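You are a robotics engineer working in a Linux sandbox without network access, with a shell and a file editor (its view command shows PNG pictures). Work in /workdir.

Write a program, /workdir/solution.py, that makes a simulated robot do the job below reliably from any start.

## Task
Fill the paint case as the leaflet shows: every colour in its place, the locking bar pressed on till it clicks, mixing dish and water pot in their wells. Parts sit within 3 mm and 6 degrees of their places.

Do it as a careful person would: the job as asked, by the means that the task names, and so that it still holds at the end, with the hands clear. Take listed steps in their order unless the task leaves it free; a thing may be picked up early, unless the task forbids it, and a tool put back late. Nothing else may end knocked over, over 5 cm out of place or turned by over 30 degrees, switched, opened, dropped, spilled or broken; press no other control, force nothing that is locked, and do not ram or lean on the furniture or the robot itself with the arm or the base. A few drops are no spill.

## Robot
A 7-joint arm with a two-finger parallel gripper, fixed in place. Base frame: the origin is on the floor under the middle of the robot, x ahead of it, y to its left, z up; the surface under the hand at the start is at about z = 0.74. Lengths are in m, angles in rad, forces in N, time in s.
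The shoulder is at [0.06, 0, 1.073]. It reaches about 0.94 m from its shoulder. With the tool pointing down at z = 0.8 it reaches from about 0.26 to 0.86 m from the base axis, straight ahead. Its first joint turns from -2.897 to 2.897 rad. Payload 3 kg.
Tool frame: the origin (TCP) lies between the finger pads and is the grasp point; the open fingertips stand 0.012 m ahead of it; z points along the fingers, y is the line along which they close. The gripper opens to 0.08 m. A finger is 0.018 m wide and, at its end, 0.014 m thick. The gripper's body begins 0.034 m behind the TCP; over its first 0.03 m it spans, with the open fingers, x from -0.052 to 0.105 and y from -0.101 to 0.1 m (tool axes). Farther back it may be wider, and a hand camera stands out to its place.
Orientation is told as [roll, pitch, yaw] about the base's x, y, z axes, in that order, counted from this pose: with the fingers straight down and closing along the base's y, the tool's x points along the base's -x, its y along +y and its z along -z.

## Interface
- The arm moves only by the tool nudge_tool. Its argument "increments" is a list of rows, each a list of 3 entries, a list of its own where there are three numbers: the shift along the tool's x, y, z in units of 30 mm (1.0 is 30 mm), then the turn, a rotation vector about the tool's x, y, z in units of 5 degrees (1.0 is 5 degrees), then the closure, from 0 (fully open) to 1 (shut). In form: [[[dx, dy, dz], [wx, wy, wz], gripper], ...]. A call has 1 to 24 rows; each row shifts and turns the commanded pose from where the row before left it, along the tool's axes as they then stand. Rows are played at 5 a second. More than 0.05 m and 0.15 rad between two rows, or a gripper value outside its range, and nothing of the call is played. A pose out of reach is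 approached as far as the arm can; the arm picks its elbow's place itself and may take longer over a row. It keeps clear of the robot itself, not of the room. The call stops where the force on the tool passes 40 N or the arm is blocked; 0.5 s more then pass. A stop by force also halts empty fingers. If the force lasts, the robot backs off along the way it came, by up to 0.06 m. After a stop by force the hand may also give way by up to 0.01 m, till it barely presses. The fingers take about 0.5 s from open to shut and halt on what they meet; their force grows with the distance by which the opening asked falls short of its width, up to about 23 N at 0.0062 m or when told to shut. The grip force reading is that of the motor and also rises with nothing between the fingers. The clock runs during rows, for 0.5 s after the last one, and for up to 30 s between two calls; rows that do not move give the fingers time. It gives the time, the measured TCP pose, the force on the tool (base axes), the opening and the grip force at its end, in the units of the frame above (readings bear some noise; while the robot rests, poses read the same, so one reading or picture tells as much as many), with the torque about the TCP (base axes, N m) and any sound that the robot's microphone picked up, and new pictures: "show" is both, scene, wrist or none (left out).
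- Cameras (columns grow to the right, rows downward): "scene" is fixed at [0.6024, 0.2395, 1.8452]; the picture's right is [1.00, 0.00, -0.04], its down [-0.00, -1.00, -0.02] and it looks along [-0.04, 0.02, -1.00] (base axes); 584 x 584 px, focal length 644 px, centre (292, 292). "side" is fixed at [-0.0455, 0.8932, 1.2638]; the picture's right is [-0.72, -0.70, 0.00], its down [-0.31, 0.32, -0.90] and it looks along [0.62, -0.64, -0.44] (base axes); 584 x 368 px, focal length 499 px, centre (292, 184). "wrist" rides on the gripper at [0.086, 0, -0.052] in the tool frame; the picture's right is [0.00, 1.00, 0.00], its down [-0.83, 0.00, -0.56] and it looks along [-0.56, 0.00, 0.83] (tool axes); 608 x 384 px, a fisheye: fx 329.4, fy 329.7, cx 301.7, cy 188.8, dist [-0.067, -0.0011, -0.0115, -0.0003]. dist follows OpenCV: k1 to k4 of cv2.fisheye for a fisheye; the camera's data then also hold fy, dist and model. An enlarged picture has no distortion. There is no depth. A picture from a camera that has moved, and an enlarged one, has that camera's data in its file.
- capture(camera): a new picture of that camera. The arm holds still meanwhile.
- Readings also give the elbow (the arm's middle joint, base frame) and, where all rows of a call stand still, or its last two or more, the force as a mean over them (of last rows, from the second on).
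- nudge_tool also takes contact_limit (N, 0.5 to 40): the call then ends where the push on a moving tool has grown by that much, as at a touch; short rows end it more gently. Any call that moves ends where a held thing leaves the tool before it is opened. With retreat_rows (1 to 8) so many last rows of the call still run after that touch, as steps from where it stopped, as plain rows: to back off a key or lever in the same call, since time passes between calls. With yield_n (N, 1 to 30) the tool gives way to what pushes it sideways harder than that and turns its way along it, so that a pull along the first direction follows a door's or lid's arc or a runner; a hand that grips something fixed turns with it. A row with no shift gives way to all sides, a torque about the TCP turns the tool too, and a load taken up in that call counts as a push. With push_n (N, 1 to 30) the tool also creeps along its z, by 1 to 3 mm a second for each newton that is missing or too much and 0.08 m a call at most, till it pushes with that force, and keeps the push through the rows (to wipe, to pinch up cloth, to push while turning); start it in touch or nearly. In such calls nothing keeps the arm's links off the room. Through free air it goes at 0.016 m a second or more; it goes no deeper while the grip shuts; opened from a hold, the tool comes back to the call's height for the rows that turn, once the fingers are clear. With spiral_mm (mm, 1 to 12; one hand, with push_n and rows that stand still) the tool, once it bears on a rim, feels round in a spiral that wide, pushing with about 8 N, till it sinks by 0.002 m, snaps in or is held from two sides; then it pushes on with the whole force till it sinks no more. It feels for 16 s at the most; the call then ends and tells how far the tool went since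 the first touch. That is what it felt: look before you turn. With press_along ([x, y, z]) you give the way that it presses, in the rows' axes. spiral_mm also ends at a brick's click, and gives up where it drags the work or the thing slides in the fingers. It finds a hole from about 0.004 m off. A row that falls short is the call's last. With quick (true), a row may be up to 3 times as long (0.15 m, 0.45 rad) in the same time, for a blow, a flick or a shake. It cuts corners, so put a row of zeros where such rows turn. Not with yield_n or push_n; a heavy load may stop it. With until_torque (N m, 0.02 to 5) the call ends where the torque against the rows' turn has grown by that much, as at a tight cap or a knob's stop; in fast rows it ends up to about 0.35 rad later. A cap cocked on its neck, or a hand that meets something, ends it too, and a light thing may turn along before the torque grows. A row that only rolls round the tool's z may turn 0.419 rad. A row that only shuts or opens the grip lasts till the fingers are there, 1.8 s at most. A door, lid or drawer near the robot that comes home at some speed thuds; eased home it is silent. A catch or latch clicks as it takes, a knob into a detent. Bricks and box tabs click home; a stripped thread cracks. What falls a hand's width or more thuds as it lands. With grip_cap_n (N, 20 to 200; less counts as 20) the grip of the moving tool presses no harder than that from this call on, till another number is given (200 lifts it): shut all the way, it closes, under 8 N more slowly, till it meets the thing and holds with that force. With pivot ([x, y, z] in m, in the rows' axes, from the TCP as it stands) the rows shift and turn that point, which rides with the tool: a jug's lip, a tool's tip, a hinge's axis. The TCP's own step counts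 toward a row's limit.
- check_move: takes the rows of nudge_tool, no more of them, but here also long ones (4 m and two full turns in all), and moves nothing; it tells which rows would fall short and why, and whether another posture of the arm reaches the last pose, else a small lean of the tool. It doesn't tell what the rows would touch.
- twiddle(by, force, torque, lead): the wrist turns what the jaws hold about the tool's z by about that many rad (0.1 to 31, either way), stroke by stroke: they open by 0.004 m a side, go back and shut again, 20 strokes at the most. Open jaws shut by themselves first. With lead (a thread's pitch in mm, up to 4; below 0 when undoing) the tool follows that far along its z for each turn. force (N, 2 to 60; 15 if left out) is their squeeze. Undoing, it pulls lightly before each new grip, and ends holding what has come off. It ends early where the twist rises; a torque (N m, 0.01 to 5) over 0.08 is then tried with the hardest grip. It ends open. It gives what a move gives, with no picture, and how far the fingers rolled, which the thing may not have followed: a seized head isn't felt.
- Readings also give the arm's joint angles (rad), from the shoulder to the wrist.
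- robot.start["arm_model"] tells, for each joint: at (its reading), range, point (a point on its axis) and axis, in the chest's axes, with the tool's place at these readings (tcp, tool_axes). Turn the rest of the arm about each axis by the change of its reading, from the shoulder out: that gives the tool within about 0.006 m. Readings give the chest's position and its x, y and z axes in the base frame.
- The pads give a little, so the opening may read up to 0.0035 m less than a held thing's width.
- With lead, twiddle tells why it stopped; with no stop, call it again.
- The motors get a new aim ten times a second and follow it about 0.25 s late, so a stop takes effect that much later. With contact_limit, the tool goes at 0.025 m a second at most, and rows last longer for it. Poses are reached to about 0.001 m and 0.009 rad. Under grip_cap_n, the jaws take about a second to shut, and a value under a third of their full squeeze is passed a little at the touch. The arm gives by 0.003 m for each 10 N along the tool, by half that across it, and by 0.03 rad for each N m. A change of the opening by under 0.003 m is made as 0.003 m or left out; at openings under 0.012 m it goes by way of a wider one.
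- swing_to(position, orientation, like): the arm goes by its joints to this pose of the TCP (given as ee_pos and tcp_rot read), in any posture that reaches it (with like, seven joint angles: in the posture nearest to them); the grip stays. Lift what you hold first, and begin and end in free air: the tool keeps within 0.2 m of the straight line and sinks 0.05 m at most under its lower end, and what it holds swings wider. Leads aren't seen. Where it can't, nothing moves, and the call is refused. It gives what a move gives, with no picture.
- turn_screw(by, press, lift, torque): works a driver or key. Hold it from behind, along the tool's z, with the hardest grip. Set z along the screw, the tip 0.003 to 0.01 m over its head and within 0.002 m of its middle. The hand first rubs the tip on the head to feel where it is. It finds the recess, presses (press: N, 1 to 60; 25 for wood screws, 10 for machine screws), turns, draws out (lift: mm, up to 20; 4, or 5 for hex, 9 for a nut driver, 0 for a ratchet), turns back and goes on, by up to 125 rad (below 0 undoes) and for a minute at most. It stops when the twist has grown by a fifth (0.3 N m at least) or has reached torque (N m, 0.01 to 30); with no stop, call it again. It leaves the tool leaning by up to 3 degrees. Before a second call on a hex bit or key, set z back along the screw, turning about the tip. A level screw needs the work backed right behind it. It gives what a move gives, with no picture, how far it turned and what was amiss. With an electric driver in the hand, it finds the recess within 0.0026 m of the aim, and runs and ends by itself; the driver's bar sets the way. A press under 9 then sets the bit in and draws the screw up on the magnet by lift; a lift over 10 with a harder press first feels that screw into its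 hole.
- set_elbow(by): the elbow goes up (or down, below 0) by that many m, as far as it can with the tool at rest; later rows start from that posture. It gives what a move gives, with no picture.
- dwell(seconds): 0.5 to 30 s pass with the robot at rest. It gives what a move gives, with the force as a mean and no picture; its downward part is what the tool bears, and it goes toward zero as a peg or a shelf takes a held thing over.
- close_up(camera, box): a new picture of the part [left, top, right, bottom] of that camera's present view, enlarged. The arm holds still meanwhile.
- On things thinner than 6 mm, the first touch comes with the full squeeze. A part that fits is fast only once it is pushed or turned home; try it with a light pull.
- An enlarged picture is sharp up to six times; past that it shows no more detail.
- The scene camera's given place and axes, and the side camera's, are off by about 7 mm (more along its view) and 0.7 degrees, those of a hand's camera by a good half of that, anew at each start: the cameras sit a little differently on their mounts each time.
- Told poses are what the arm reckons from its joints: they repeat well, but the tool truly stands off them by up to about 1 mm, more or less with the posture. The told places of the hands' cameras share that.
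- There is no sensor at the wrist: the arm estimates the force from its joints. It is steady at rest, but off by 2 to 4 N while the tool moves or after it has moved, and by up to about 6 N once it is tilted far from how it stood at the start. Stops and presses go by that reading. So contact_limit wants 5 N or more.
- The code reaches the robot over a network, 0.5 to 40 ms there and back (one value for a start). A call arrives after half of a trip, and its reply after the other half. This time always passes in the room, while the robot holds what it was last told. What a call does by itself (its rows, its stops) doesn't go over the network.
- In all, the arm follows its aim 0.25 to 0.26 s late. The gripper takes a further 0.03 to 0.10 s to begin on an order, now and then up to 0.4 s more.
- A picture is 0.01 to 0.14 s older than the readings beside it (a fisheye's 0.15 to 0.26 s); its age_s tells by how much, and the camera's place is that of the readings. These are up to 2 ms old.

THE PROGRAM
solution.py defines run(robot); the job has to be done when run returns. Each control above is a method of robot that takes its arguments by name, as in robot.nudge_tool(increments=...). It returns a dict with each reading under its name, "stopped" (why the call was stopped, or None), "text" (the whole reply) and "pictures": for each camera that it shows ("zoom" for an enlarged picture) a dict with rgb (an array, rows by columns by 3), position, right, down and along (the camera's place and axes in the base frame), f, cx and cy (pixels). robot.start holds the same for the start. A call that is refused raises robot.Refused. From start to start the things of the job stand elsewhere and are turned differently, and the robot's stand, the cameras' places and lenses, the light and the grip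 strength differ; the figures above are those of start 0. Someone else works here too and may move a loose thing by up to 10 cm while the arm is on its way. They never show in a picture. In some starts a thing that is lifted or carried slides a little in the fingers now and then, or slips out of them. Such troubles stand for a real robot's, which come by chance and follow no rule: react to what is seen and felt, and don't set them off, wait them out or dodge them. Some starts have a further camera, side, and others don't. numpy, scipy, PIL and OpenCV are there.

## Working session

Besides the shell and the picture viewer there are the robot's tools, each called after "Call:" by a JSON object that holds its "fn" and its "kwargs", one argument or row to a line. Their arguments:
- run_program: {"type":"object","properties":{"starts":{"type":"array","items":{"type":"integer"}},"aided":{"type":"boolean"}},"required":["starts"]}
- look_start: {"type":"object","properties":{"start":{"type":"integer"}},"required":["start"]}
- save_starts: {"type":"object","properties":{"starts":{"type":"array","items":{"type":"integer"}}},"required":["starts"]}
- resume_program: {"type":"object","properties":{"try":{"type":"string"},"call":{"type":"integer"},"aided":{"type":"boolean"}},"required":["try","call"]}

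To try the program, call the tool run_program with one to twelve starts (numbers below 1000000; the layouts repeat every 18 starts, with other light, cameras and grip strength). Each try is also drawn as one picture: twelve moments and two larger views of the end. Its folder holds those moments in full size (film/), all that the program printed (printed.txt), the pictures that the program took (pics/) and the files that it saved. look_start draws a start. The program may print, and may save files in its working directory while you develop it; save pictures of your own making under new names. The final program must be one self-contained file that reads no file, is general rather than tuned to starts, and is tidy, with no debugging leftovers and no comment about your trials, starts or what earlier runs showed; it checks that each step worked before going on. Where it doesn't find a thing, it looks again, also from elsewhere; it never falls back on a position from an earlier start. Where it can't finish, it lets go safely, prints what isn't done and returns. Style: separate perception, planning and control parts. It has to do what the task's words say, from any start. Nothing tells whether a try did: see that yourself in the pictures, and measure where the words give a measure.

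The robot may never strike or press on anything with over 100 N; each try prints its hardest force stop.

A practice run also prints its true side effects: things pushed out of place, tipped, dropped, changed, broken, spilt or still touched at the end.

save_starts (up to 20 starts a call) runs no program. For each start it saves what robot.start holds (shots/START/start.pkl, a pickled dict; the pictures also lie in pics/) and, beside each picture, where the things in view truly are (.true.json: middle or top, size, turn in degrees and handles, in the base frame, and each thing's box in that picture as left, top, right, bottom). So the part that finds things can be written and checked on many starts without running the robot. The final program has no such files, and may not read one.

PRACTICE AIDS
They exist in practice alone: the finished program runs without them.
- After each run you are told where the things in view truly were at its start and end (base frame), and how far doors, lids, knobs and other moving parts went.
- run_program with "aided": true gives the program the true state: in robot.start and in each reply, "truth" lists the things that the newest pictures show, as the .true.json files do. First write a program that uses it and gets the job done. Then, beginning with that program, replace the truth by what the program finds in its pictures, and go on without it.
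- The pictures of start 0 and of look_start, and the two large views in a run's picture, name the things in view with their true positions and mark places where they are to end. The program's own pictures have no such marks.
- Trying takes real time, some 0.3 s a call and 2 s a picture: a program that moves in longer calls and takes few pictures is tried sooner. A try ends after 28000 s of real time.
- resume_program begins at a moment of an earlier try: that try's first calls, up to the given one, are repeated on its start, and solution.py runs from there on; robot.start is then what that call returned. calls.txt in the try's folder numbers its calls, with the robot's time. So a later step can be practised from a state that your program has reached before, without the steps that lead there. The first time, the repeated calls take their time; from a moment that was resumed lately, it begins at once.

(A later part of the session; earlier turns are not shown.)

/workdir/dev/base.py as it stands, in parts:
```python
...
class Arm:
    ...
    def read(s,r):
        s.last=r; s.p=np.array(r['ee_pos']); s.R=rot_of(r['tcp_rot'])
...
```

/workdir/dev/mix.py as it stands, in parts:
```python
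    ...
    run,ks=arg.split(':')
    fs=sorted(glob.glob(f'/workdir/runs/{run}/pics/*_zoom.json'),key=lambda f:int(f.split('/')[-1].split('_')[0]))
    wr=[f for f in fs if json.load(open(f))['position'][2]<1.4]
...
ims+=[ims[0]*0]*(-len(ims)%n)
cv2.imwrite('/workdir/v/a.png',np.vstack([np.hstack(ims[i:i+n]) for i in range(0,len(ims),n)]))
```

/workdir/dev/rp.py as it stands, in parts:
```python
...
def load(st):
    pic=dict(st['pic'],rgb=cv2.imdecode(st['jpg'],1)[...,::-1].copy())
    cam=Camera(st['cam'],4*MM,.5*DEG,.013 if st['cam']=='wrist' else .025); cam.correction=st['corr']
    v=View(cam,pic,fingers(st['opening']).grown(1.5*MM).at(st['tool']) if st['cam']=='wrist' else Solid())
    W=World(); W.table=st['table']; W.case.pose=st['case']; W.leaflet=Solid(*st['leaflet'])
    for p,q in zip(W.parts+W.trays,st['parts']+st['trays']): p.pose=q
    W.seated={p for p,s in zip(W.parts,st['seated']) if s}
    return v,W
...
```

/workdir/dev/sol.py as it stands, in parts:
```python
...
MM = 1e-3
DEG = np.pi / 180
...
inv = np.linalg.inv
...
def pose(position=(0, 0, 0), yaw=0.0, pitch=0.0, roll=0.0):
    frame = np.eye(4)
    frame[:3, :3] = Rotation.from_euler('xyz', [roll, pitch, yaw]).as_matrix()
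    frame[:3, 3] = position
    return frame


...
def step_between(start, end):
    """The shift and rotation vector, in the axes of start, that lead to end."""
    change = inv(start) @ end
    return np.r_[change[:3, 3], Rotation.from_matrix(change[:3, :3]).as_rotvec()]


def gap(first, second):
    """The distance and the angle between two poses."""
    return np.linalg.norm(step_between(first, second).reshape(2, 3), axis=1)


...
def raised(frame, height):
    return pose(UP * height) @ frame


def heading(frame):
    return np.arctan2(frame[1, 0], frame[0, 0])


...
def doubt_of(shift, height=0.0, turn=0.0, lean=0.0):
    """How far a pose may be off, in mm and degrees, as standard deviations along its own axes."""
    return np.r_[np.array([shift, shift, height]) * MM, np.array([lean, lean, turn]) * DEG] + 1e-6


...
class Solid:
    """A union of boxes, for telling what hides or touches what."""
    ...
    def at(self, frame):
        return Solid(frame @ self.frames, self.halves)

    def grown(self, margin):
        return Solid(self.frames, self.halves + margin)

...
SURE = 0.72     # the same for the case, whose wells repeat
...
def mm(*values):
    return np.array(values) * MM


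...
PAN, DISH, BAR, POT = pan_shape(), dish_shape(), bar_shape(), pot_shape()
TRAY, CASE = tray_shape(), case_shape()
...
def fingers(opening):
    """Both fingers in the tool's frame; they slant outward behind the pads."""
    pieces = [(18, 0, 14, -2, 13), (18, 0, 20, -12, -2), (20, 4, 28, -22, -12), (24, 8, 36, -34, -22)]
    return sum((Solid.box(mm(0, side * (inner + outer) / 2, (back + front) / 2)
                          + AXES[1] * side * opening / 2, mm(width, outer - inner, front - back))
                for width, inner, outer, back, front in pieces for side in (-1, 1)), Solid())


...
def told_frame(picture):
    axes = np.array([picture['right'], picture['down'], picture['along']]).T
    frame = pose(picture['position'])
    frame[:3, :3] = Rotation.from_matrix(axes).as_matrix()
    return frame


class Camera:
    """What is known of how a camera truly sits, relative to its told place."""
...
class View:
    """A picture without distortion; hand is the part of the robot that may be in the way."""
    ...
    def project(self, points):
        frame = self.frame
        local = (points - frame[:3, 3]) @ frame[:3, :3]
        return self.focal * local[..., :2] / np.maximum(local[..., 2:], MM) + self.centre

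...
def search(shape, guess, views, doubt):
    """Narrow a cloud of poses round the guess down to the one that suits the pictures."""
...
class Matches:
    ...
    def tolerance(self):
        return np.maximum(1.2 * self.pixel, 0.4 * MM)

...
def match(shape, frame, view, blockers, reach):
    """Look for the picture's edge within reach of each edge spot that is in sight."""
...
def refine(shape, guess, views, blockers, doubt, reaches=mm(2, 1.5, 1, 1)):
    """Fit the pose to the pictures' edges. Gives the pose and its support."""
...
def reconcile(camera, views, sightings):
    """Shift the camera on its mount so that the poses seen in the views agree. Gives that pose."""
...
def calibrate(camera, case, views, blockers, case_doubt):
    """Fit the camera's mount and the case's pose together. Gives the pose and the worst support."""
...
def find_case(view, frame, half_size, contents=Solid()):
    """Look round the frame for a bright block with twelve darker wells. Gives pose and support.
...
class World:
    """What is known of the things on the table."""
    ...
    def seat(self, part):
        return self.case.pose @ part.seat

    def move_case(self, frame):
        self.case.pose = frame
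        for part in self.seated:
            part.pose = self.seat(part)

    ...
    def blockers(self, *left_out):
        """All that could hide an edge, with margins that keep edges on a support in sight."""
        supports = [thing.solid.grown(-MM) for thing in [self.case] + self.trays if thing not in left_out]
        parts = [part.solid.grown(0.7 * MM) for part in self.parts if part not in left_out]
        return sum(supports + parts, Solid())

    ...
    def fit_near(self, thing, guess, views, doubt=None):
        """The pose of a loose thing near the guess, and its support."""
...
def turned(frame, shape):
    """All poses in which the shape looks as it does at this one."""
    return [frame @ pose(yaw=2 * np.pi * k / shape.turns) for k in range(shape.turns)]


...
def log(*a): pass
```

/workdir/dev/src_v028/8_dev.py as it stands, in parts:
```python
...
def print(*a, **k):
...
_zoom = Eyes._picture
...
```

Call:
{"fn": "run_program", "kwargs": {
  "starts": [110,102],
  "aided": true
}}

```text
start 110: the program ran to its end; ended at 697 s after 578 calls; force stops 0; side effects: none; picture: runs/030_start110/film.png
truly, at the start (base frame, m): paint case middle [0.663, 0.163, 0.755], turned -92.0 degrees; white paint pan middle [0.607, -0.032, 0.754], turned 126.0 degrees; yellow paint pan middle [0.539, 0.347, 0.754], turned -80.0 degrees; orange paint pan middle [0.562, -0.133, 0.754], turned 4.0 degrees; red paint pan middle [0.536, 0.45, 0.754], turned 119.0 degrees; pink paint pan middle [0.662, 0.438, 0.754], turned 84.0 degrees; purple paint pan middle [0.527, -0.084, 0.752], turned -43.0 degrees; blue paint pan middle [0.543, -0.031, 0.754], turned -174.0 degrees; teal paint pan middle [0.585, -0.211, 0.754], turned 113.0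 degrees; green paint pan middle [0.715, 0.38, 0.754], turned -82.0 degrees; brown paint pan middle [0.626, -0.087, 0.754], turned 55.0 degrees; grey paint pan middle [0.715, 0.46, 0.754], turned -96.0 degrees; black paint pan middle [0.616, 0.367, 0.754], turned -120.0 degrees; mixing dish middle [0.745, -0.11, 0.754], turned -87.0 degrees; water pot middle [0.79, 0.41, 0.771], turned -90.0 degrees; locking bar middle [0.68, 0.535, 0.757], turned 0.0 degrees
truly, at the end (base frame, m): paint case middle [0.663, 0.163, 0.755], turned -92.0 degrees; white paint pan middle [0.655, 0.264, 0.754], turned -92.0 degrees; yellow paint pan middle [0.653, 0.223, 0.754], turned -92.0 degrees; orange paint pan middle [0.653, 0.183, 0.754], turned 88.0 degrees; red paint pan middle [0.651, 0.143, 0.754], turned 88.0 degrees; pink paint pan middle [0.65, 0.103, 0.754], turned 89.0 degrees; purple paint pan middle [0.648, 0.063, 0.754], turned -92.0 degrees; blue paint pan middle [0.605, 0.265, 0.754], turned -92.0 degrees; teal paint pan middle [0.603, 0.225, 0.754], turned 88.0 degrees; green paint pan middle [0.602, 0.185, 0.754], turned -92.0 degrees; brown paint pan middle [0.601, 0.145, 0.754], turned 88.0 degrees; grey paint pan middle [0.6, 0.105, 0.754], turned -91.0 degrees; black paint pan middle [0.599, 0.065, 0.754], turned -92.0 degrees; mixing dish middle [0.717, 0.207, 0.754], turned -92.0 degrees; water pot middle [0.712, 0.071, 0.771], turned 148.0 degrees; locking bar middle [0.627, 0.164, 0.773], turned -92.0 degrees
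water pot: it is not where it was
water pot: set down on the table
The case is filled and the bar has clicked.

start 102: the program ran to its end; ended at 767 s after 603 calls; force stops 0; side effects: none; picture: runs/030_start102/film.png
truly, at the start (base frame, m): paint case middle [0.53, 0.488, 0.755], turned -45.0 degrees; white paint pan middle [0.656, 0.37, 0.754], turned 56.0 degrees; yellow paint pan middle [0.297, 0.546, 0.754], turned -1.0 degrees; orange paint pan middle [0.673, 0.305, 0.754], turned 150.0 degrees; red paint pan middle [0.258, 0.626, 0.754], turned -46.0 degrees; pink paint pan middle [0.325, 0.663, 0.754], turned 101.0 degrees; purple paint pan middle [0.645, 0.175, 0.752], turned -44.0 degrees; blue paint pan middle [0.655, 0.246, 0.754], turned -90.0 degrees; teal paint pan middle [0.723, 0.2, 0.754], turned -147.0 degrees; green paint pan middle [0.414, 0.668, 0.754], turned -37.0 degrees; brown paint pan middle [0.735, 0.29, 0.754], turned -122.0 degrees; grey paint pan middle [0.357, 0.725, 0.754], turned -51.0 degrees; black paint pan middle [0.348, 0.609, 0.754], turned -126.0 degrees; mixing dish middle [0.781, 0.343, 0.754], turned -42.0 degrees; water pot middle [0.446, 0.742, 0.771], turned -45.0 degrees; locking bar middle [0.279, 0.753, 0.757], turned 45.0 degrees
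truly, at the end (base frame, m): paint case middle [0.531, 0.488, 0.755], turned -45.0 degrees; white paint pan middle [0.452, 0.551, 0.754], turned 135.0 degrees; yellow paint pan middle [0.48, 0.522, 0.754], turned -45.0 degrees; orange paint pan middle [0.508, 0.494, 0.754], turned 135.0 degrees; red paint pan middle [0.537, 0.465, 0.754], turned -45.0 degrees; pink paint pan middle [0.565, 0.437, 0.754], turned 135.0 degrees; purple paint pan middle [0.593, 0.41, 0.754], turned -45.0 degrees; blue paint pan middle [0.417, 0.515, 0.754], turned -45.0 degrees; teal paint pan middle [0.444, 0.487, 0.754], turned 135.0 degrees; green paint pan middle [0.474, 0.459, 0.754], turned -45.0 degrees; brown paint pan middle [0.502, 0.43, 0.754], turned -45.0 degrees; grey paint pan middle [0.53, 0.402, 0.754], turned -45.0 degrees; black paint pan middle [0.559, 0.374, 0.754], turned -45.0 degrees; mixing dish middle [0.536, 0.557, 0.754], turned -45.0 degrees; water pot middle [0.632, 0.461, 0.771], turned -39.0 degrees; locking bar middle [0.505, 0.462, 0.773], turned 135.0 degrees
purple pan: set down on the table
The case is filled and the bar has clicked.
```

```bash
cd /workdir && grep -n "def lower_into_seat" -A20 src/7_job.py; python - <<'EOF'
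import glob,re,numpy as np
for f in sorted(glob.glob('runs/030_*/log.txt')):
    L=open(f).read().splitlines()
    v=[float(l.split()[-1]) for l in L if l.startswith('case [')]
    print(f,np.sort(v)[:8].round(2),np.median(v))
EOF
grep -v "pic\|  go" runs/030_start102/log.txt | sed -n 1,60p
```

```text
278:    def lower_into_seat(self, target):
279-        """Go down in two steps, and feel for the opening if the part bears on the rim."""
280-        arm, bar = self.arm, self.grasp.part.shape is BAR
281-        for height in [WELL_DEPTH / 2] if bar else [WELL_DEPTH / 2, 0]:
282-            stage = raised(target, height)
283-            stopped = arm.move(stage)
284-            self.check_hold()
285-            log('down', height, step_between(stage, arm.tool), arm.reading['wrist_force'])
286-            if stopped or arm.height_over(stage) > 1.6 * MM:
287-                arm.feel_for_hole()
288-                log('SPIRAL', step_between(stage, arm.tool), arm.reading['text'][:400])
289-                self.check_hold()
290-                if arm.height_over(stage) > 2 * MM:
291-                    return False
292-                target = raised(arm.tool, -arm.height_over(target))
293-        return self.press_till_click(target) if bar else True
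294-
295-    def press_till_click(self, target):
296-        arm = self.arm
297-        for depth in np.arange(0, 22, 2) * MM:
298-            stopped = arm.move(raised(target, -depth))
runs/030_start102/log.txt [0.91 0.91 0.92 0.92 0.93 0.94 0.94 0.94] 0.9587
runs/030_start110/log.txt [0.73 0.79 0.79 0.84 0.85 0.86 0.88 0.9 ] 0.9539
      elbow [-0.393, -0.766, -0.112, 2.805, -0.087, 1.107, 0.576] 
      elbow [0.771, 0.569, 0.049, 1.677, -0.035, 0.894, 0.044] 
sighting [525.5 484.7 757.7] 0.932
sighting [526.3 492.1 757.5] 0.9093
      elbow [0.78, 0.653, 0.14, 1.712, -0.119, 0.784, -1.388] 
sighting [533.3 484.6 757.7] 0.9203
sighting [533.7 488.7 760.1] 0.9723
sighting [526.4 487.8 758.9] 0.9089
calibration 0.9683
      elbow [-0.204, -0.796, -0.298, 2.808, -0.23, 1.117, 0.22] 
== white pan 55.7 []
    TRUE [272.5  16.7   0. ] 101 0 [0.746, 0.762]
look [0.2 -0.7 0.0 | 0.0 -0.0 -0.1] 0.9771 2.7e-06
rim 0.0332 None
    TRUE [272.5  16.7   0. ] 101 0 [0.746, 0.762]
look [0.3 0.6 0.0 | -0.0 -0.0 0.1] 0.9781 2.259e-06
rim 0.03227 0.05641 None None
took [0.1 0.4 -0.3 | 0.2 -0.3 -0.4] 0.0248 [55.5 -7.  -0. ] True
    TRUE [270.4  17.4  33. ] 101 0 [0.779, 0.795]
hold [-0.3 0.6 -0.1 | 0.1 -0.4 -0.2] 0.9646 0.0248
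      elbow [0.686, 0.773, 0.276, 1.7, -0.115, 0.675, -1.386] 
    TRUE [-1.1  0.4 32. ] 180 0 [0.778, 0.794]
hold [0.5 -0.3 0.5 | 0.0 -0.2 0.1] 0.9675 0.0248
case [-0.2 -0.2 -0.1 | 0.0 0.0 0.0] 0.9732
    TRUE [ 0.3  0.4 10. ] 180 0 [0.755, 0.772]
hold [0.1 -0.1 -0.3 | 0.1 -0.2 0.1] 0.9431 0.0248
case [0.4 -0.1 -0.9 | 0.0 0.0 0.0] 0.9665
down 0.0035 [-0.0 -0.4 -0.1 | -0.0 -0.2 0.1] [0.6, -1.4, 0.3]
down 0 [-0.0 -0.4 -0.9 | -0.0 -0.2 0.1] [1.1, -1.6, 2.2]
    TRUE [0.3 0.4 0. ] 180 0 [0.746, 0.762]
case [-0.3 0.3 0.8 | 0.0 0.0 -0.1] 0.9771
seat [-0.3 0.4 0.1 | -0.0 -0.0 -0.0] 0.9093 [0.4 0.4 0.4 | 0.2 1.4 -0.1] 0.8941
>> white pan: seated
      elbow [-0.271, -0.77, -0.227, 2.798, -0.176, 1.107, -1.258] 
== yellow pan 111.5 []
      elbow [0.78, 0.447, 0.361, 2.129, -0.215, 0.489, 1.307] 
    TRUE [-145.8 -112.7    0. ] 44 0 [0.746, 0.762]
look [2.7 -1.3 -6.4 | -7.1 -2.9 0.2] 0.9867 1.717
rim 0.06722 None
      elbow [0.866, 0.59, 0.284, 2.025, -0.295, 0.562, 1.379] 
    TRUE [-145.8 -112.7    0. ] 44 0 [0.746, 0.762]
look [-1.3 -0.1 3.0 | -1.5 1.0 -0.2] 0.9924 1.192
rim 0.06656 0.08958 None None
took [0.4 0.3 0.2 | 0.1 0.3 -0.3] 0.0252 [-1.3 -0.  -0. ] True
    TRUE [-146.5 -112.    32. ] 44 1 [0.778, 0.794]
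hold [0.0 0.5 0.8 | 0.4 -0.5 -0.1] 0.9818 0.0252
    TRUE [-2.2 -0.3 34. ] 0 1 [0.779, 0.796]
hold [-0.3 -0.7 0.4 | 0.2 0.1 0.1] 0.9818 0.0252
case [-0.2 -0.3 -0.2 | -0.0 -0.0 0.1] 0.9589
    TRUE [-0.8 -0.3 12. ] 0 1 [0.758, 0.775]
hold [0.2 0.2 -0.4 | -0.1 0.2 0.2] 0.9612 0.0252
case [-0.2 -0.1 -0.3 | -0.0 0.0 -0.0] 0.9587
down 0.0035 [-0.9 -0.0 -0.3 | 0.0 0.2 -0.2] [2.6, -0.5, 2.6]
down 0 [-1.4 -0.1 0.7 | 0.0 0.2 -0.2] [2.2, -0.9, 0.7]
    TRUE [ 0.6 -0.3  0. ] 0 0 [0.746, 0.762]
case [0.2 0.3 0.2 | -0.0 0.0 -0.0] 0.9724
seat [-0.1 -0.3 -0.2 | 0.0 -0.0 -0.4] 0.8628 [1.9 -0.4 -1.3 | 0.6 4.4 -0.1] 0.9507
>> yellow pan: seated
      elbow [-0.337, -0.773, -0.168, 2.808, -0.127, 1.105, 0.606] 
== orange pan 151.6 []
```

```bash
cd /workdir && cat runs/028_start102/pics/574_zoom.json; echo; ls runs/028_start102/pics | head -8; cat runs/028_start102/pics/000_wrist.json 2>/dev/null | head -30; sed -n 1,40p dev/rp.py
```

```text
{"position": [0.5789, 0.5056, 0.8731], "right": [-0.6833, -0.7302, 0.0041], "down": [-0.6842, 0.6423, 0.3456], "along": [-0.255, 0.2333, -0.9384], "f": 356.6, "cx": 300.6, "cy": 296.0, "age_s": 0.246}
000_scene.json
000_scene.png
000_side.json
000_side.png
000_wrist.json
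000_wrist.png
004_zoom.json
004_zoom.png
{"position": [0.1737, 0.4174, 1.0859], "right": [0.0005, 1.0, 0.0012], "down": [0.8276, -0.0011, 0.5613], "along": [0.5613, 0.0007, -0.8276], "f": 329.4, "cx": 301.7, "cy": 188.8, "fy": 329.7, "dist": [-0.067, -0.0011, -0.0115, -0.0003], "model": "fisheye", "age_s": 0.234}import sys,glob,pickle; sys.path.insert(0,'/workdir/dev')
from sol import *; import ov
np.set_printoptions(precision=1,suppress=True,linewidth=200)
def states(run):
    d=sorted(glob.glob('/workdir/runs/%s*'%run))[0]; out=[]
    with open(d+'/views.pkl','rb') as f:
        try:
            while 1: out.append(pickle.load(f))
        except EOFError: pass
    return out
def load(st):
    pic=dict(st['pic'],rgb=cv2.imdecode(st['jpg'],1)[...,::-1].copy())
    cam=Camera(st['cam'],4*MM,.5*DEG,.013 if st['cam']=='wrist' else .025); cam.correction=st['corr']
    v=View(cam,pic,fingers(st['opening']).grown(1.5*MM).at(st['tool']) if st['cam']=='wrist' else Solid())
    W=World(); W.table=st['table']; W.case.pose=st['case']; W.leaflet=Solid(*st['leaflet'])
    for p,q in zip(W.parts+W.trays,st['parts']+st['trays']): p.pose=q
    W.seated={p for p,s in zip(W.parts,st['seated']) if s}
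    return v,W
def part(W,n): return [p for p in W.parts if n in p.name][0]
if __name__=='__main__':
    S=states(sys.argv[1]); ims=[]; size=int(sys.argv[2])
    for a in sys.argv[3:]:
        n=int(a.rstrip('o')); v,W=load(S[n])
        im=ov.draw(v,[(p.shape,p.pose) for p in W.parts+[W.case] if p.pose is not None] if a.endswith('o') else [],1,W.blockers().grown(-3*MM))
        im=cv2.resize(im,(size,size),interpolation=cv2.INTER_AREA); cv2.putText(im,str(n),(4,20),0,.7,(255,0,255),2); ims.append(im)
    ov.tile(ims,min(len(ims),1600//size))
```

```bash
cd /workdir && cat > dev/t10.py <<'EOF'
import sys,glob,json; sys.path.insert(0,'/workdir/dev')
from sol import *; import ov
np.set_printoptions(precision=1,suppress=True,linewidth=200)
def pics(run):
    fs=sorted(glob.glob(f'/workdir/runs/{run}/pics/*_zoom.json'),key=lambda f:int(f.split('/')[-1].split('_')[0]))
    return [f for f in fs if json.load(open(f))['position'][2]<1.4]
def pic(f): return dict(json.load(open(f)),rgb=cv2.imread(f.replace('.json','.png'))[...,::-1].copy())
MOUNT=np.eye(4); MOUNT[:3,3]=[.086,0,-.052]; MOUNT[:3,:3]=Rotation.from_matrix(np.array([[0,1,0],[-.8276,0,-.5613],[-.5613,0,.8276]]).T).as_matrix()
def view(cam,f,op):
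    p=pic(f); tool=told_frame(p)@inv(MOUNT); return View(cam,p,fingers(op).grown(1.5*MM).at(tool)),tool
def cal(run,rough):
    cam=Camera('wrist',4*MM,.5*DEG,.013); vs=[];ss=[]
    for f in pics(run)[:5]:
        v,_=view(cam,f,.08)
        fr,b=max((find_case(v,raised(rough,h),(.19,.14)) for h in mm(0,-12,12)),key=by_support)
        if b>SURE: vs.append(v); ss.append(fr)
    c=reconcile(cam,vs,ss); c,b=calibrate(cam,c,vs,Solid(),doubt_of(20,20,5)); print(run,'cal',len(vs),c[:3,3]*1e3,heading(c)/DEG,b); return cam,c
if __name__=='__main__':
  ims=[]
  for run,rough,items in (('028_start102',pose([.53,.488,.753],-45*DEG),[(91,13,.05),(95,13,.05)]),('029_start110',pose([.663,.163,.753],-92*DEG),[(84,11,.026),(85,11,.026),(109,14,.05),(113,14,.05)])):
    cam,c=cal(run,rough)
    for k,n,op in items:
        v,tool=view(cam,pics(run)[k],op)
        W=World(); W.table=c[2,3]-.013; W.seated=set(W.parts[:n]); W.move_case(c); p=W.parts[n]
        best=None
        for t in turned(W.seat(p),p.shape)[:2]:
            g=t.copy(); g[:3,3]=tool[:3,3]+tool[:3,2]*(.012 if p.shape is not POT else .016)
            fr,b=W.fit_near(p,g,[v]) if 0 else refine(p.shape,search(p.shape,g,[v],p.shape.doubt),[v],Solid(),p.shape.doubt)
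            if best is None or b>best[1]: best=fr,b
        p.pose=best[0]; bl=W.blockers(W.case)
        fits=[refine(CASE,c@pose(mm(x,y,0)),[v],bl,doubt_of(3,1,1.5),mm(4,3,2,1,1)) for x in (-4,0,4) for y in (-4,0,4)]
        fr,b=max(fits,key=by_support)
        m=match(CASE,fr,v,bl,MM)
        print(k,'held %.2f'%best[1],step_between(c,fr)*[1e3,1e3,1e3,57,57,57],'%.2f'%b,'spots',m.weights.sum(),'trust %.2f'%np.average(m.trust,weights=m.weights),np.round([f[1]*100 for f in fits]))
        im=np.clip(v.rgb,0,255).astype(np.uint8)[...,::-1].copy()
        on=m.trust*np.exp(-.5*(m.offsets/m.tolerance())**2)
        for q,o in zip(v.project(m.points),on): cv2.circle(im,tuple(q.round().astype(int)),2,(0,255,0) if o>.6 else (0,0,255),-1)
        ims.append(cv2.resize(im,(600,600)))
  cv2.imwrite('/workdir/v/a.png',np.vstack([np.hstack(ims[:3]),np.hstack(ims[3:])]))
EOF
python dev/t10.py
```

```text
028_start102 cal 5 [529.8 488.4 753.3] -44.87115249674013 0.9636735438894372
91 held 0.90 [-6.7 -6.  -0.3 -0.   0.   0.9] 0.88 spots 8.0 trust 0.92 [88. 10. 14. 74. 16. 25. 74. 16. 20.]
95 held 0.99 [ 0.6 -6.1 -0.1 -0.   0.   0.8] 0.98 spots 21.0 trust 1.00 [84. 12. 47. 98. 47. 47. 67. 47.  6.]
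029_start110 cal 5 [662.  162.3 752.5] -91.83760816626891 0.8627629355893573
84 held 1.00 [-2.3 -2.2  1.2  0.   0.   1.1] 0.78 spots 136.0 trust 0.87 [78. 78. 77. 78. 78. 78. 59. 59. 29.]
85 held 0.86 [-2.3 -2.7  0.6  0.   0.   1.1] 0.53 spots 119.0 trust 0.56 [53. 53. 41. 53. 53. 40. 37. 37. 33.]
109 held 0.89 [-2.5 -2.2 -0.4 -0.   0.   1.1] 0.65 spots 61.0 trust 0.70 [65. 65. 52. 65. 65. 39. 36. 42. 20.]
113 held 0.95 [-2.6 -2.4 -0.4  0.  -0.   1.1] 0.97 spots 55.0 trust 1.00 [97. 97. 64. 97. 97. 66. 39. 40. 15.]
```

View /workdir/v/a.png

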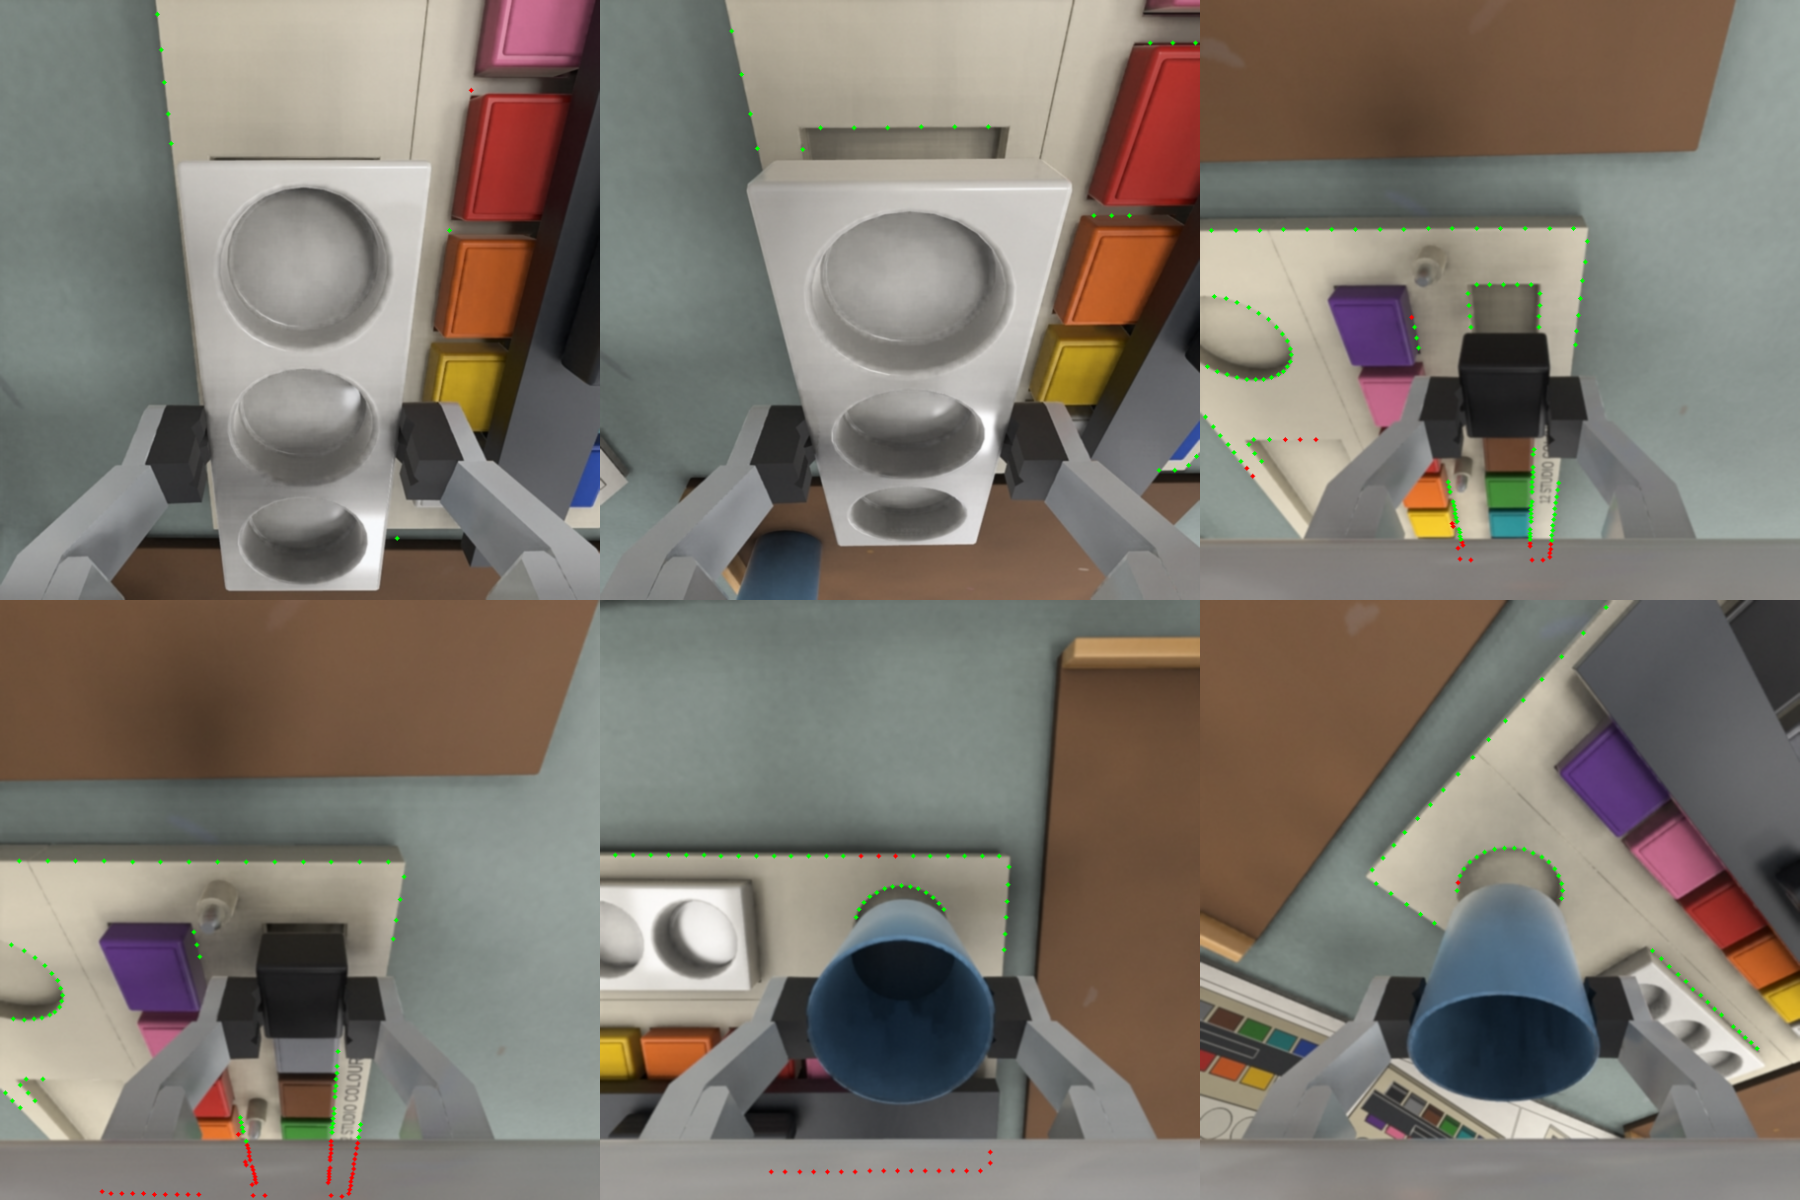

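```bash
cd /workdir && cat > dev/t11.py <<'EOF'
import sys; sys.path.insert(0,'/workdir/dev')
from t10 import *
# the gripper body's edge in the tool frame
for run,rough,k in (('029_start110',pose([.663,.163,.753],-92*DEG),85),('029_start105',pose([.647,.113,.753],-90*DEG),88),('029_start107',pose([.657,.124,.753],-93*DEG),77)):
    cam,c=cal(run,rough); v,tool=view(cam,pics(run)[k],.026); F=inv(tool)@v.frame
    h=v.rgb.shape[0]
    for col in (20,v.rgb.shape[1]-20):
        pr=np.abs(np.diff(v.rgb[:,col-5:col+5].mean(1),axis=0)).sum(1); r=int(h*.86)+pr[int(h*.86):].argmax()
        d=F[:3,:3]@np.r_[(np.array([col,r+.5])-v.centre)/v.focal,1]; t=(-.034-F[2,3])/d[2]
        print('  row',r,h,'cam',F[:3,3]*1e3,'ray angle %.1f'%(np.arctan2(-d[0],d[2])/DEG),'at z=-34:',(F[:3,3]+t*d)*1e3)
EOF
python dev/t11.py
cat > dev/t12.py <<'EOF'
import sys; sys.path.insert(0,'/workdir/dev')
from t10 import *
for run,rough in (('028_start102',pose([.53,.488,.753],-45*DEG)),('028_start103',pose([.62,.22,.753],-90*DEG)),('028_start104',pose([.663,.124,.753],-88*DEG)),('029_start105',pose([.647,.113,.753],-90*DEG)),('029_start110',pose([.663,.163,.753],-92*DEG))):
    fs=sorted(glob.glob(f'/workdir/runs/{run}/pics/*_zoom.json'),key=lambda f:int(f.split('/')[-1].split('_')[0]))
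    sc=[json.load(open(f))['position'][2]>1.4 for f in fs]
    mids=[fs[i-1] for i in range(3,len(fs)) if sc[i] and sc[i-3] and (i+1==len(fs) or not sc[i+1])]
    lines=['-']+open(f'/workdir/runs/{run}/printed.txt').read().splitlines()
    cam=Camera('scene',.008,.01,.025); prev=None; print(run)
    for f,l in zip(mids,lines):
        v=View(cam,pic(f))
        fr=find_case(v,rough,(.2,.2))[0] if prev is None else prev
        fr,b=refine(CASE,fr,[v],Solid(),doubt_of(3,0,2),mm(5,3,2,1))
        if prev is not None and gap(prev,fr)[0]>.7*MM: print('  ',l[:50],step_between(prev,fr)[[0,1,5]]*[1e3,1e3,57],'%.2f'%b,f.split('/')[-1])
        prev=fr
EOF
python dev/t12.py
```

```text
029_start110 cal 5 [662.  162.3 752.5] -91.83760816626891 0.8627629355893573
  row 547 608 cam [ 84.7   3.4 -62.9] ray angle 69.5 at z=-34: [  7.5 -53.2 -34. ]
  row 546 608 cam [ 84.7   3.4 -62.9] ray angle 69.4 at z=-34: [  7.7  54.3 -34. ]
029_start105 cal 5 [645.  114.1 752.2] -90.25674154780249 0.9720218040504023
  row 585 608 cam [ 89.6  -3.6 -55.5] ray angle 74.2 at z=-34: [ 13.6 -47.6 -34. ]
  row 585 608 cam [ 89.6  -3.6 -55.5] ray angle 74.0 at z=-34: [ 14.6  50.8 -34. ]
029_start107 cal 5 [655.7 124.6 752.9] -92.81532516765161 0.8822433437517967
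  row 556 608 cam [ 83.    1.5 -56.3] ray angle 70.4 at z=-34: [ 20.2 -40.8 -34. ]
  row 578 608 cam [ 83.    1.5 -56.3] ray angle 72.6 at z=-34: [ 12.   48.6 -34. ]
028_start102
   teal pan: seated [-0.2 -5.9  0.9] 0.87 374_zoom.json
028_start103
   brown pan: seated [ 0.1 -4.6 -1.4] 0.79 420_zoom.json
028_start104
   teal pan: seated [ 0.9 -2.3  1.2] 0.84 373_zoom.json
029_start105
   orange pan: seated [-0.1 -2.9  0.3] 0.92 168_zoom.json
029_start110
   brown pan: seated [-2.4 -2.3  1. ] 0.82 422_zoom.json
```

```bash
cd /workdir && python - <<'EOF'
import glob,json
for run,p in (('028_start102',374),('028_start103',420),('028_start104',373),('029_start105',168),('029_start110',422)):
    L=[l.split() for l in open(f'runs/{run}/calls.txt')]
    n=len(glob.glob(f'runs/{run}/pics/*_zoom.json')); m=sum(l[3]=='close_up' for l in L)
    fs=sorted(int(f.split('/')[-1].split('_')[0]) for f in glob.glob(f'runs/{run}/pics/*_zoom.json'))
    idx=[i for i,l in enumerate(L) if l[3]=='close_up'][fs.index(p)]
    print(run,n,m,' '.join(f"{L[i][0]}{L[i][3][0]}:{float(L[i][1])-float(L[i-1][1]):.1f}" for i in range(idx-24,idx)))
EOF
grep -h -c SPIRAL runs/015*/log.txt runs/027*/log.txt runs/030*/log.txt | tr '\n' ' '; grep -h -B3 -A4 SPIRAL runs/030*/log.txt runs/027*/log.txt | cut -c1-260 | head -70
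```

```text
028_start102 178 178 310n:0.9 311n:1.9 312n:1.4 313n:1.7 314c:0.0 315n:4.2 316c:0.1 317n:1.4 318n:0.9 319c:0.0 320n:1.0 321n:1.0 322n:0.9 323n:0.9 324n:0.9 325n:17.8 326n:0.9 327n:2.0 328n:1.7 329c:0.0 330n:5.6 331s:1.3 332c:0.1 333c:0.2
028_start103 168 168 356n:1.3 357n:1.6 358c:0.0 359n:2.4 360c:0.0 361n:1.4 362n:1.0 363n:0.9 364n:0.9 365c:0.1 366n:1.0 367n:0.9 368n:1.0 369n:0.9 370n:0.9 371n:17.7 372n:1.0 373n:2.0 374n:1.7 375c:0.0 376n:4.0 377s:0.8 378c:0.0 379c:0.2
028_start104 175 175 311n:0.9 312n:0.9 313n:1.9 314n:1.3 315n:1.5 316c:0.0 317n:4.2 318c:0.1 319n:1.3 320n:1.0 321c:0.0 322n:0.9 323n:0.9 324n:1.0 325n:0.8 326n:1.0 327n:17.7 328n:0.9 329n:1.5 330n:1.7 331c:0.0 332n:3.8 333c:0.0 334c:0.1
029_start105 199 199 119n:0.9 120n:0.9 121n:2.0 122n:1.3 123n:1.8 124c:0.0 125n:3.8 126s:0.9 127c:0.0 128n:1.4 129n:0.9 130n:1.0 131n:0.9 132c:0.0 133n:1.0 134n:1.0 135n:7.6 136n:0.9 137n:1.2 138n:1.7 139c:0.0 140n:3.8 141c:0.1 142c:0.2
029_start110 206 206 359c:0.1 360n:1.5 361c:0.0 362n:1.3 363n:0.9 364n:1.9 365n:1.3 366n:1.5 367c:0.0 368n:2.6 369s:0.8 370c:0.1 371n:1.3 372c:0.0 373n:1.0 374n:0.9 375n:17.8 376n:0.9 377n:1.3 378n:1.7 379c:0.0 380n:3.6 381c:0.0 382c:0.2
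0 1 1 0 1 5 0 1 1 4 2 4 0 1 1 2 1 hold [-0.5 0.1 0.0 | -0.1 -0.4 -0.1] 0.9626 0.0252
case [-0.3 0.2 0.4 | -0.0 -0.0 0.0] 0.9545
down 0.0035 [0.9 1.0 -2.6 | 0.2 0.0 0.3] [-0.8, -1.6, 6.6]
SPIRAL [-0.8 -0.2 4.1 | -0.6 -1.1 0.2] clock: 186.2
ee_pos: [0.5077, 0.4948, 0.7671]
tcp_rot: [0.012, -0.009, -0.791]
wrist_force: [-0.2, -1.0, 0.8]
mean force: [-0.13, -1.2, 5.85]
--
hold [-0.5 -0.1 -0.2 | 0.1 -0.1 0.2] 0.9932 0.025
case [0.2 0.1 0.2 | 0.0 0.0 -0.4] 0.9569
down 0.0035 [-0.1 -0.4 -1.7 | 0.1 -0.2 0.1] [-2.3, -3.5, 4.9]
SPIRAL [-0.3 0.5 3.7 | -0.0 0.0 0.1] clock: 229.8
ee_pos: [0.5364, 0.4658, 0.7675]
tcp_rot: [0.002, 0.009, 2.351]
wrist_force: [0.5, -0.6, 0.3]
mean force: [-0.51, -2.15, 4.89]
--
case [0.3 0.4 0.2 | -0.0 0.0 0.0] 0.79
down 0.0035 [0.2 -0.9 -1.3 | -0.2 -0.0 -0.2] [1.1, -0.4, 0.9]
down 0 [-0.0 -1.3 -3.4 | 0.1 0.2 0.4] [0.5, 2.2, 5.9]
SPIRAL [-0.7 -1.0 0.9 | -0.2 -0.5 0.5] clock: 464.9
ee_pos: [0.5989, 0.1056, 0.7673]
tcp_rot: [-0.081, 0.031, 1.573]
wrist_force: [-0.1, -0.9, 1.1]
mean force: [0.32, 0.13, 5.99]
--
case [0.5 0.1 -0.3 | 0.0 0.0 -0.0] 0.9154
down 0.0035 [-0.3 0.3 -0.7 | 0.2 0.0 -0.1] [1.5, -1.1, 0.4]
down 0 [-0.5 -0.8 -1.8 | 0.2 0.0 0.3] [2.5, -0.6, 2.4]
SPIRAL [-0.3 -0.2 1.1 | -0.5 -0.4 0.3] clock: 445.0
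ee_pos: [0.523, 0.1677, 0.7687]
tcp_rot: [-0.074, 0.152, 1.477]
wrist_force: [0.4, -0.8, 0.1]
mean force: [0.9, -0.09, 4.31]
--
case [-0.3 0.3 0.1 | 0.0 -0.0 -0.0] 0.9849
down 0.0035 [0.3 0.2 -0.3 | -0.1 0.0 0.3] [0.3, -1.3, -0.8]
down 0 [-0.2 -0.0 -3.4 | -0.3 0.5 0.1] [-1.2, -1.8, 8.0]
SPIRAL [1.2 -0.4 -1.2 | 0.3 -1.6 0.8] clock: 1072.7
ee_pos: [0.581, 0.1278, 0.7881]
tcp_rot: [-0.012, -0.038, 0.391]
wrist_force: [-0.9, -0.6, 0.2]
mean force: [-0.68, -0.53, 4.74]
--
case [-0.3 -0.1 -0.4 | -0.0 -0.0 -0.0] 0.9084
down 0.0035 [-0.8 0.6 -1.5 | -0.2 -0.0 0.1] [0.4, -3.1, 1.3]
down 0 [-0.9 0.6 -4.9 | -0.2 -0.0 0.1] [-3.2, -3.5, 8.2]
SPIRAL [-1.1 -0.9 0.8 | -0.2 -0.2 0.1] clock: 209.5
ee_pos: [0.6788, 0.1702, 0.7667]
tcp_rot: [-0.004, -0.002, -1.576]
wrist_force: [-0.6, -0.8, 1.0]
mean force: [-1.18, -1.89, 4.65]
--
hold [0.6 -0.2 -0.2 | 0.0 -0.0 0.1] 0.9572 0.0252
case [0.3 -0.1 -0.1 | 0.0 -0.0 -0.0] 0.9462
down 0.0035 [0.8 1.1 -2.2 | 0.2 0.2 0.1] [-2.6, 1.5, 6.9]
SPIRAL [-1.7 0.5 4.2 | 0.5 -0.9 0.3] clock: 247.7
ee_pos: [0.6799, 0.13, 0.7658]
tcp_rot: [-0.016, -0.01, -1.576]
wrist_force: [-1.2, -0.5, 0.8]
mean force: [-2.64, 0.66, 5.96]
--
case [0.2 -0.2 -0.1 | -0.0 -0.0 -0.1] 0.9049
down 0.0035 [0.7 -0.1 -0.1 | -0.1 0.1 -0.2] [-0.1, -0.4, 1.5]
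down 0 [0.4 -0.2 -2.5 | -0.2 -0.1 -0.1] [-3.9, -2.4, 8.0]
SPIRAL [-1.4 -0.6 1.4 | -1.1 1.0 -0.2] clock: 561.4
ee_pos: [0.6292, 0.1741, 0.7682]
tcp_rot: [-0.038, 0.309, -1.539]
wrist_force: [-0.1, -1.1, 3.2]
```

```bash
cd /workdir && python - <<'EOF'
import glob,re,numpy as np
for f in sorted(glob.glob('runs/015_*/log.txt')+glob.glob('runs/02[37]_*/log.txt')+glob.glob('runs/030*/log.txt')):
    L=open(f).read().splitlines(); C=[l.split() for l in open(f.replace('log','calls'))]
    T=np.array([float(c[1]) for c in C])
    for i,l in enumerate(L):
        if l.startswith('SPIRAL'):
            t=float(l.split()[-1]); k=np.abs(T-t).argmin()
            j=i+1
            while not re.match(r'down|case|>>|  |press|hold',L[j]): j+=1
            print(f[5:17],'%.1fs'%(T[k]-T[k-1]),L[i-1][5:],'->',l[7:l.index(']')+1],next(m for m in L[i:] if m.startswith('>>'))[3:30])
EOF
grep -h -A14 SPIRAL runs/030_start102/log.txt | head -16
```

```text
015_start11/ 3.8s 0.0035 [0.4 -0.5 -4.0 | -0.1 0.0 -0.0] [1.6, -1.9, 4.4] -> [-4.0 0.0 0.5 | 0.2 -0.4 0.4] locking bar: seated
015_start12/ 2.3s 0.0035 [-0.8 0.3 -1.9 | 0.1 -0.3 -0.2] [1.0, -2.3, 3.0] -> [-0.8 0.8 3.9 | -0.1 -0.7 -0.3] orange pan: seated
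015_start14/ 2.3s 0 [-0.8 0.2 -3.9 | -0.0 -0.3 -0.1] [-3.3, -4.3, 10.1] -> [-1.6 -0.5 1.7 | -0.7 -0.2 -0.1] orange pan: seated
015_start15/ 3.3s 0 [0.5 0.5 -4.3 | 0.2 0.1 -0.2] [-0.9, -2.4, 12.6] -> [-1.4 -0.3 2.0 | -0.5 -1.7 0.2] yellow pan: seated
015_start15/ 2.2s 0.0035 [-0.6 0.6 -1.9 | -0.0 -0.2 0.1] [-1.3, -3.6, 7.0] -> [-1.0 -0.2 4.1 | 0.2 -0.6 0.5] orange pan: seated
015_start15/ 2.6s 0.0035 [-0.9 0.6 -1.7 | -0.3 -0.1 -0.0] [0.8, -3.3, 5.1] -> [-0.8 0.1 4.2 | -0.2 -0.3 -0.0] red pan: seated
015_start15/ 6.5s 0 [-0.4 -0.1 -1.8 | 0.0 0.3 -0.1] [0.3, -0.1, 3.2] -> [0.5 0.8 1.2 | 0.2 -1.8 0.1] mixing dish: seated
015_start15/ 16.7s 0 [0.7 0.4 -1.5 | -0.0 -0.1 -0.3] [-0.7, 0.7, 6.0] -> [-3.8 1.1 -1.5 | 0.9 -0.2 -4.0] water pot: seated
015_start17/ 6.4s 0 [0.1 -0.6 -2.7 | 0.1 0.1 0.0] [-1.1, -1.0, 5.0] -> [1.8 1.1 0.1 | -0.1 1.3 0.2] mixing dish: seated
015_start7/l 7.9s 0 [0.3 0.2 -3.5 | 0.2 -0.0 0.2] [-1.4, -0.8, 6.4] -> [-0.7 3.1 -2.6 | 1.1 -0.4 -0.2] green pan: seated
015_start8/l 2.3s 0.0035 [-0.8 0.5 -1.9 | 0.0 0.0 0.2] [-2.1, -3.1, 4.3] -> [-0.9 -0.1 4.1 | 0.0 -0.4 -0.0] orange pan: seated
015_start8/l 7.5s 0 [-0.2 -0.9 -4.2 | -0.4 0.1 -0.2] [-2.4, -5.5, 11.9] -> [-1.4 -7.5 -4.4 | -0.1 -0.6 -2.8] green pan: seated
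015_start8/l 5.9s 0.0035 [-0.2 -0.3 -2.5 | -0.0 0.0 0.0] [-3.3, -3.0, 7.4] -> [-1.6 -0.8 4.2 | 0.1 -0.3 1.6] green pan: seated
015_start8/l 2.3s 0 [-0.6 0.7 -4.7 | -0.2 -0.3 -0.1] [-3.1, -6.1, 14.7] -> [-1.0 -0.3 0.6 | -1.8 -0.4 0.2] brown pan: seated
023_start12/ 2.3s 0 [-0.7 0.6 -4.9 | 0.2 0.1 0.2] [-0.8, -4.6, 9.9] -> [-1.1 -0.3 0.4 | -0.0 -0.8 1.2] yellow pan: seated
023_start12/ 2.6s 0.0035 [-0.6 0.4 -2.0 | -0.1 -0.1 0.0] [1.4, -2.5, 3.6] -> [-1.3 0.2 3.9 | -0.4 -0.5 0.0] orange pan: seated
023_start4/l 2.2s 0.0035 [-0.3 -0.4 -2.1 | 0.3 0.2 -0.1] [-2.2, -1.2, 4.0] -> [0.4 -0.1 3.2 | 0.1 0.1 0.4] white pan: seated
023_start4/l 7.8s 0.0035 [-0.3 -0.1 -1.7 | 0.1 0.1 0.1] [1.9, 3.1, 3.2] -> [2.4 2.8 4.0 | 0.2 -0.4 0.8] purple pan: seated
023_start4/l 3.0s 0.0035 [0.4 -0.3 -2.0 | 0.0 0.1 0.1] [0.5, 0.5, 8.0] -> [-0.9 0.2 4.2 | 0.5 -1.2 0.2] teal pan: seated
023_start4/l 2.2s 0.0035 [-0.4 0.1 -1.7 | 0.1 0.1 0.1] [0.1, 2.4, 2.8] -> [-0.6 -0.3 4.0 | 0.2 -0.5 -0.4] green pan: seated
023_start9/l 2.1s 0.0035 [-1.1 0.1 -1.6 | -0.2 -0.3 0.0] [2.0, -1.0, 4.0] -> [-1.4 0.0 4.3 | -0.2 -0.2 -0.5] yellow pan: seated
023_start9/l 3.5s 0.0035 [1.2 0.2 -2.6 | 0.2 -0.2 -0.1] [-1.0, -0.7, 6.5] -> [-1.7 0.0 4.2 | 0.1 -1.2 0.5] orange pan: seated
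023_start9/l 2.7s 0.0035 [0.1 0.7 -1.9 | 0.2 0.1 0.2] [-0.5, -1.3, 3.9] -> [-0.9 0.2 3.8 | 0.1 -0.4 -0.2] purple pan: seated
023_start9/l 3.7s 0 [0.3 -0.7 -4.5 | 0.0 -0.1 -0.3] [-1.1, 1.1, 9.7] -> [-1.1 0.0 1.9 | -0.5 -1.6 -0.1] brown pan: seated
023_start9/l 3.2s 0 [0.7 -0.6 -2.7 | -0.0 0.4 -0.1] [-1.4, 1.2, 4.3] -> [0.3 2.2 -2.5 | 0.2 0.1 -0.1] mixing dish: seated
023_start9/l 7.0s 0 [0.0 0.8 -4.2 | -0.2 -0.3 0.2] [-2.5, -0.2, 9.4] -> [0.8 1.8 -0.0 | 2.6 -0.6 0.1] mixing dish: seated
027_start11/ 3.7s 0 [-0.5 -0.8 -1.8 | 0.2 0.0 0.3] [2.5, -0.6, 2.4] -> [-0.3 -0.2 1.1 | -0.5 -0.4 0.3] pink pan: seated
027_start11/ 7.8s 0 [-0.2 -0.0 -3.4 | -0.3 0.5 0.1] [-1.2, -1.8, 8.0] -> [1.2 -0.4 -1.2 | 0.3 -1.6 0.8] water pot: seated
027_start14/ 2.4s 0 [-0.9 0.6 -4.9 | -0.2 -0.0 0.1] [-3.2, -3.5, 8.2] -> [-1.1 -0.9 0.8 | -0.2 -0.2 0.1] yellow pan: seated
027_start14/ 3.5s 0.0035 [0.8 1.1 -2.2 | 0.2 0.2 0.1] [-2.6, 1.5, 6.9] -> [-1.7 0.5 4.2 | 0.5 -0.9 0.3] orange pan: seated
027_start14/ 4.3s 0 [0.4 -0.2 -2.5 | -0.2 -0.1 -0.1] [-3.9, -2.4, 8.0] -> [-1.4 -0.6 1.4 | -1.1 1.0 -0.2] teal pan: seated
027_start14/ 6.9s 0 [0.1 0.6 -2.8 | 0.1 0.7 -0.1] [-1.7, -1.4, 4.1] -> [-1.6 -1.2 1.0 | -0.6 -1.9 0.1] mixing dish: seated
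027_start2/l 5.3s 0 [-1.3 -1.5 -4.0 | -0.5 -0.1 -0.5] [0.3, -2.6, 9.4] -> [-0.6 -1.2 2.0 | 1.6 1.3 3.5] yellow pan: seated
027_start7/l 6.9s 0 [0.1 -0.0 -4.5 | -0.6 -0.1 -0.1] [-1.9, -0.2, 6.8] -> [0.3 -0.0 -0.7 | 2.4 0.5 1.1] mixing dish: seated
030_start102 3.1s 0.0035 [0.9 1.0 -2.6 | 0.2 0.0 0.3] [-0.8, -1.6, 6.6] -> [-0.8 -0.2 4.1 | -0.6 -1.1 0.2] orange pan: seated
030_start102 2.4s 0.0035 [-0.1 -0.4 -1.7 | 0.1 -0.2 0.1] [-2.3, -3.5, 4.9] -> [-0.3 0.5 3.7 | -0.0 0.0 0.1] red pan: seated
030_start110 6.3s 0 [-0.0 -1.3 -3.4 | 0.1 0.2 0.4] [0.5, 2.2, 5.9] -> [-0.7 -1.0 0.9 | -0.2 -0.5 0.5] grey pan: seated
SPIRAL [-0.8 -0.2 4.1 | -0.6 -1.1 0.2] clock: 186.2
ee_pos: [0.5077, 0.4948, 0.7671]
tcp_rot: [0.012, -0.009, -0.791]
wrist_force: [-0.2, -1.0, 0.8]
mean force: [-0.13, -1.2, 5.85]
moment: [0.09, -0.07, 0.15]
gripper_width: 0.0252
gripper_force: 26.6
joint angles: [0.737, 0.803, 0.108, 1.71, -0.148, 0.625, 1.721]
elbow: [0.265, 0.197, 1.234]
joints allow a turn about the tool's z of: [0.873, -5.76]
the tool went since the first touch: 
down 0 [0.0 0.1 0.6 | 0.0 0.0 -0.0] [-0.3, -1.0, 1.0]
      go [-0.4 -0.4 0.0 | 0.0 0.0 0.0] [-45.3  -0.5   0.7] [0.73, 0.72, 0.12, 1.74, -0.13, 0.68, 1.71]
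  pic 36
--
```

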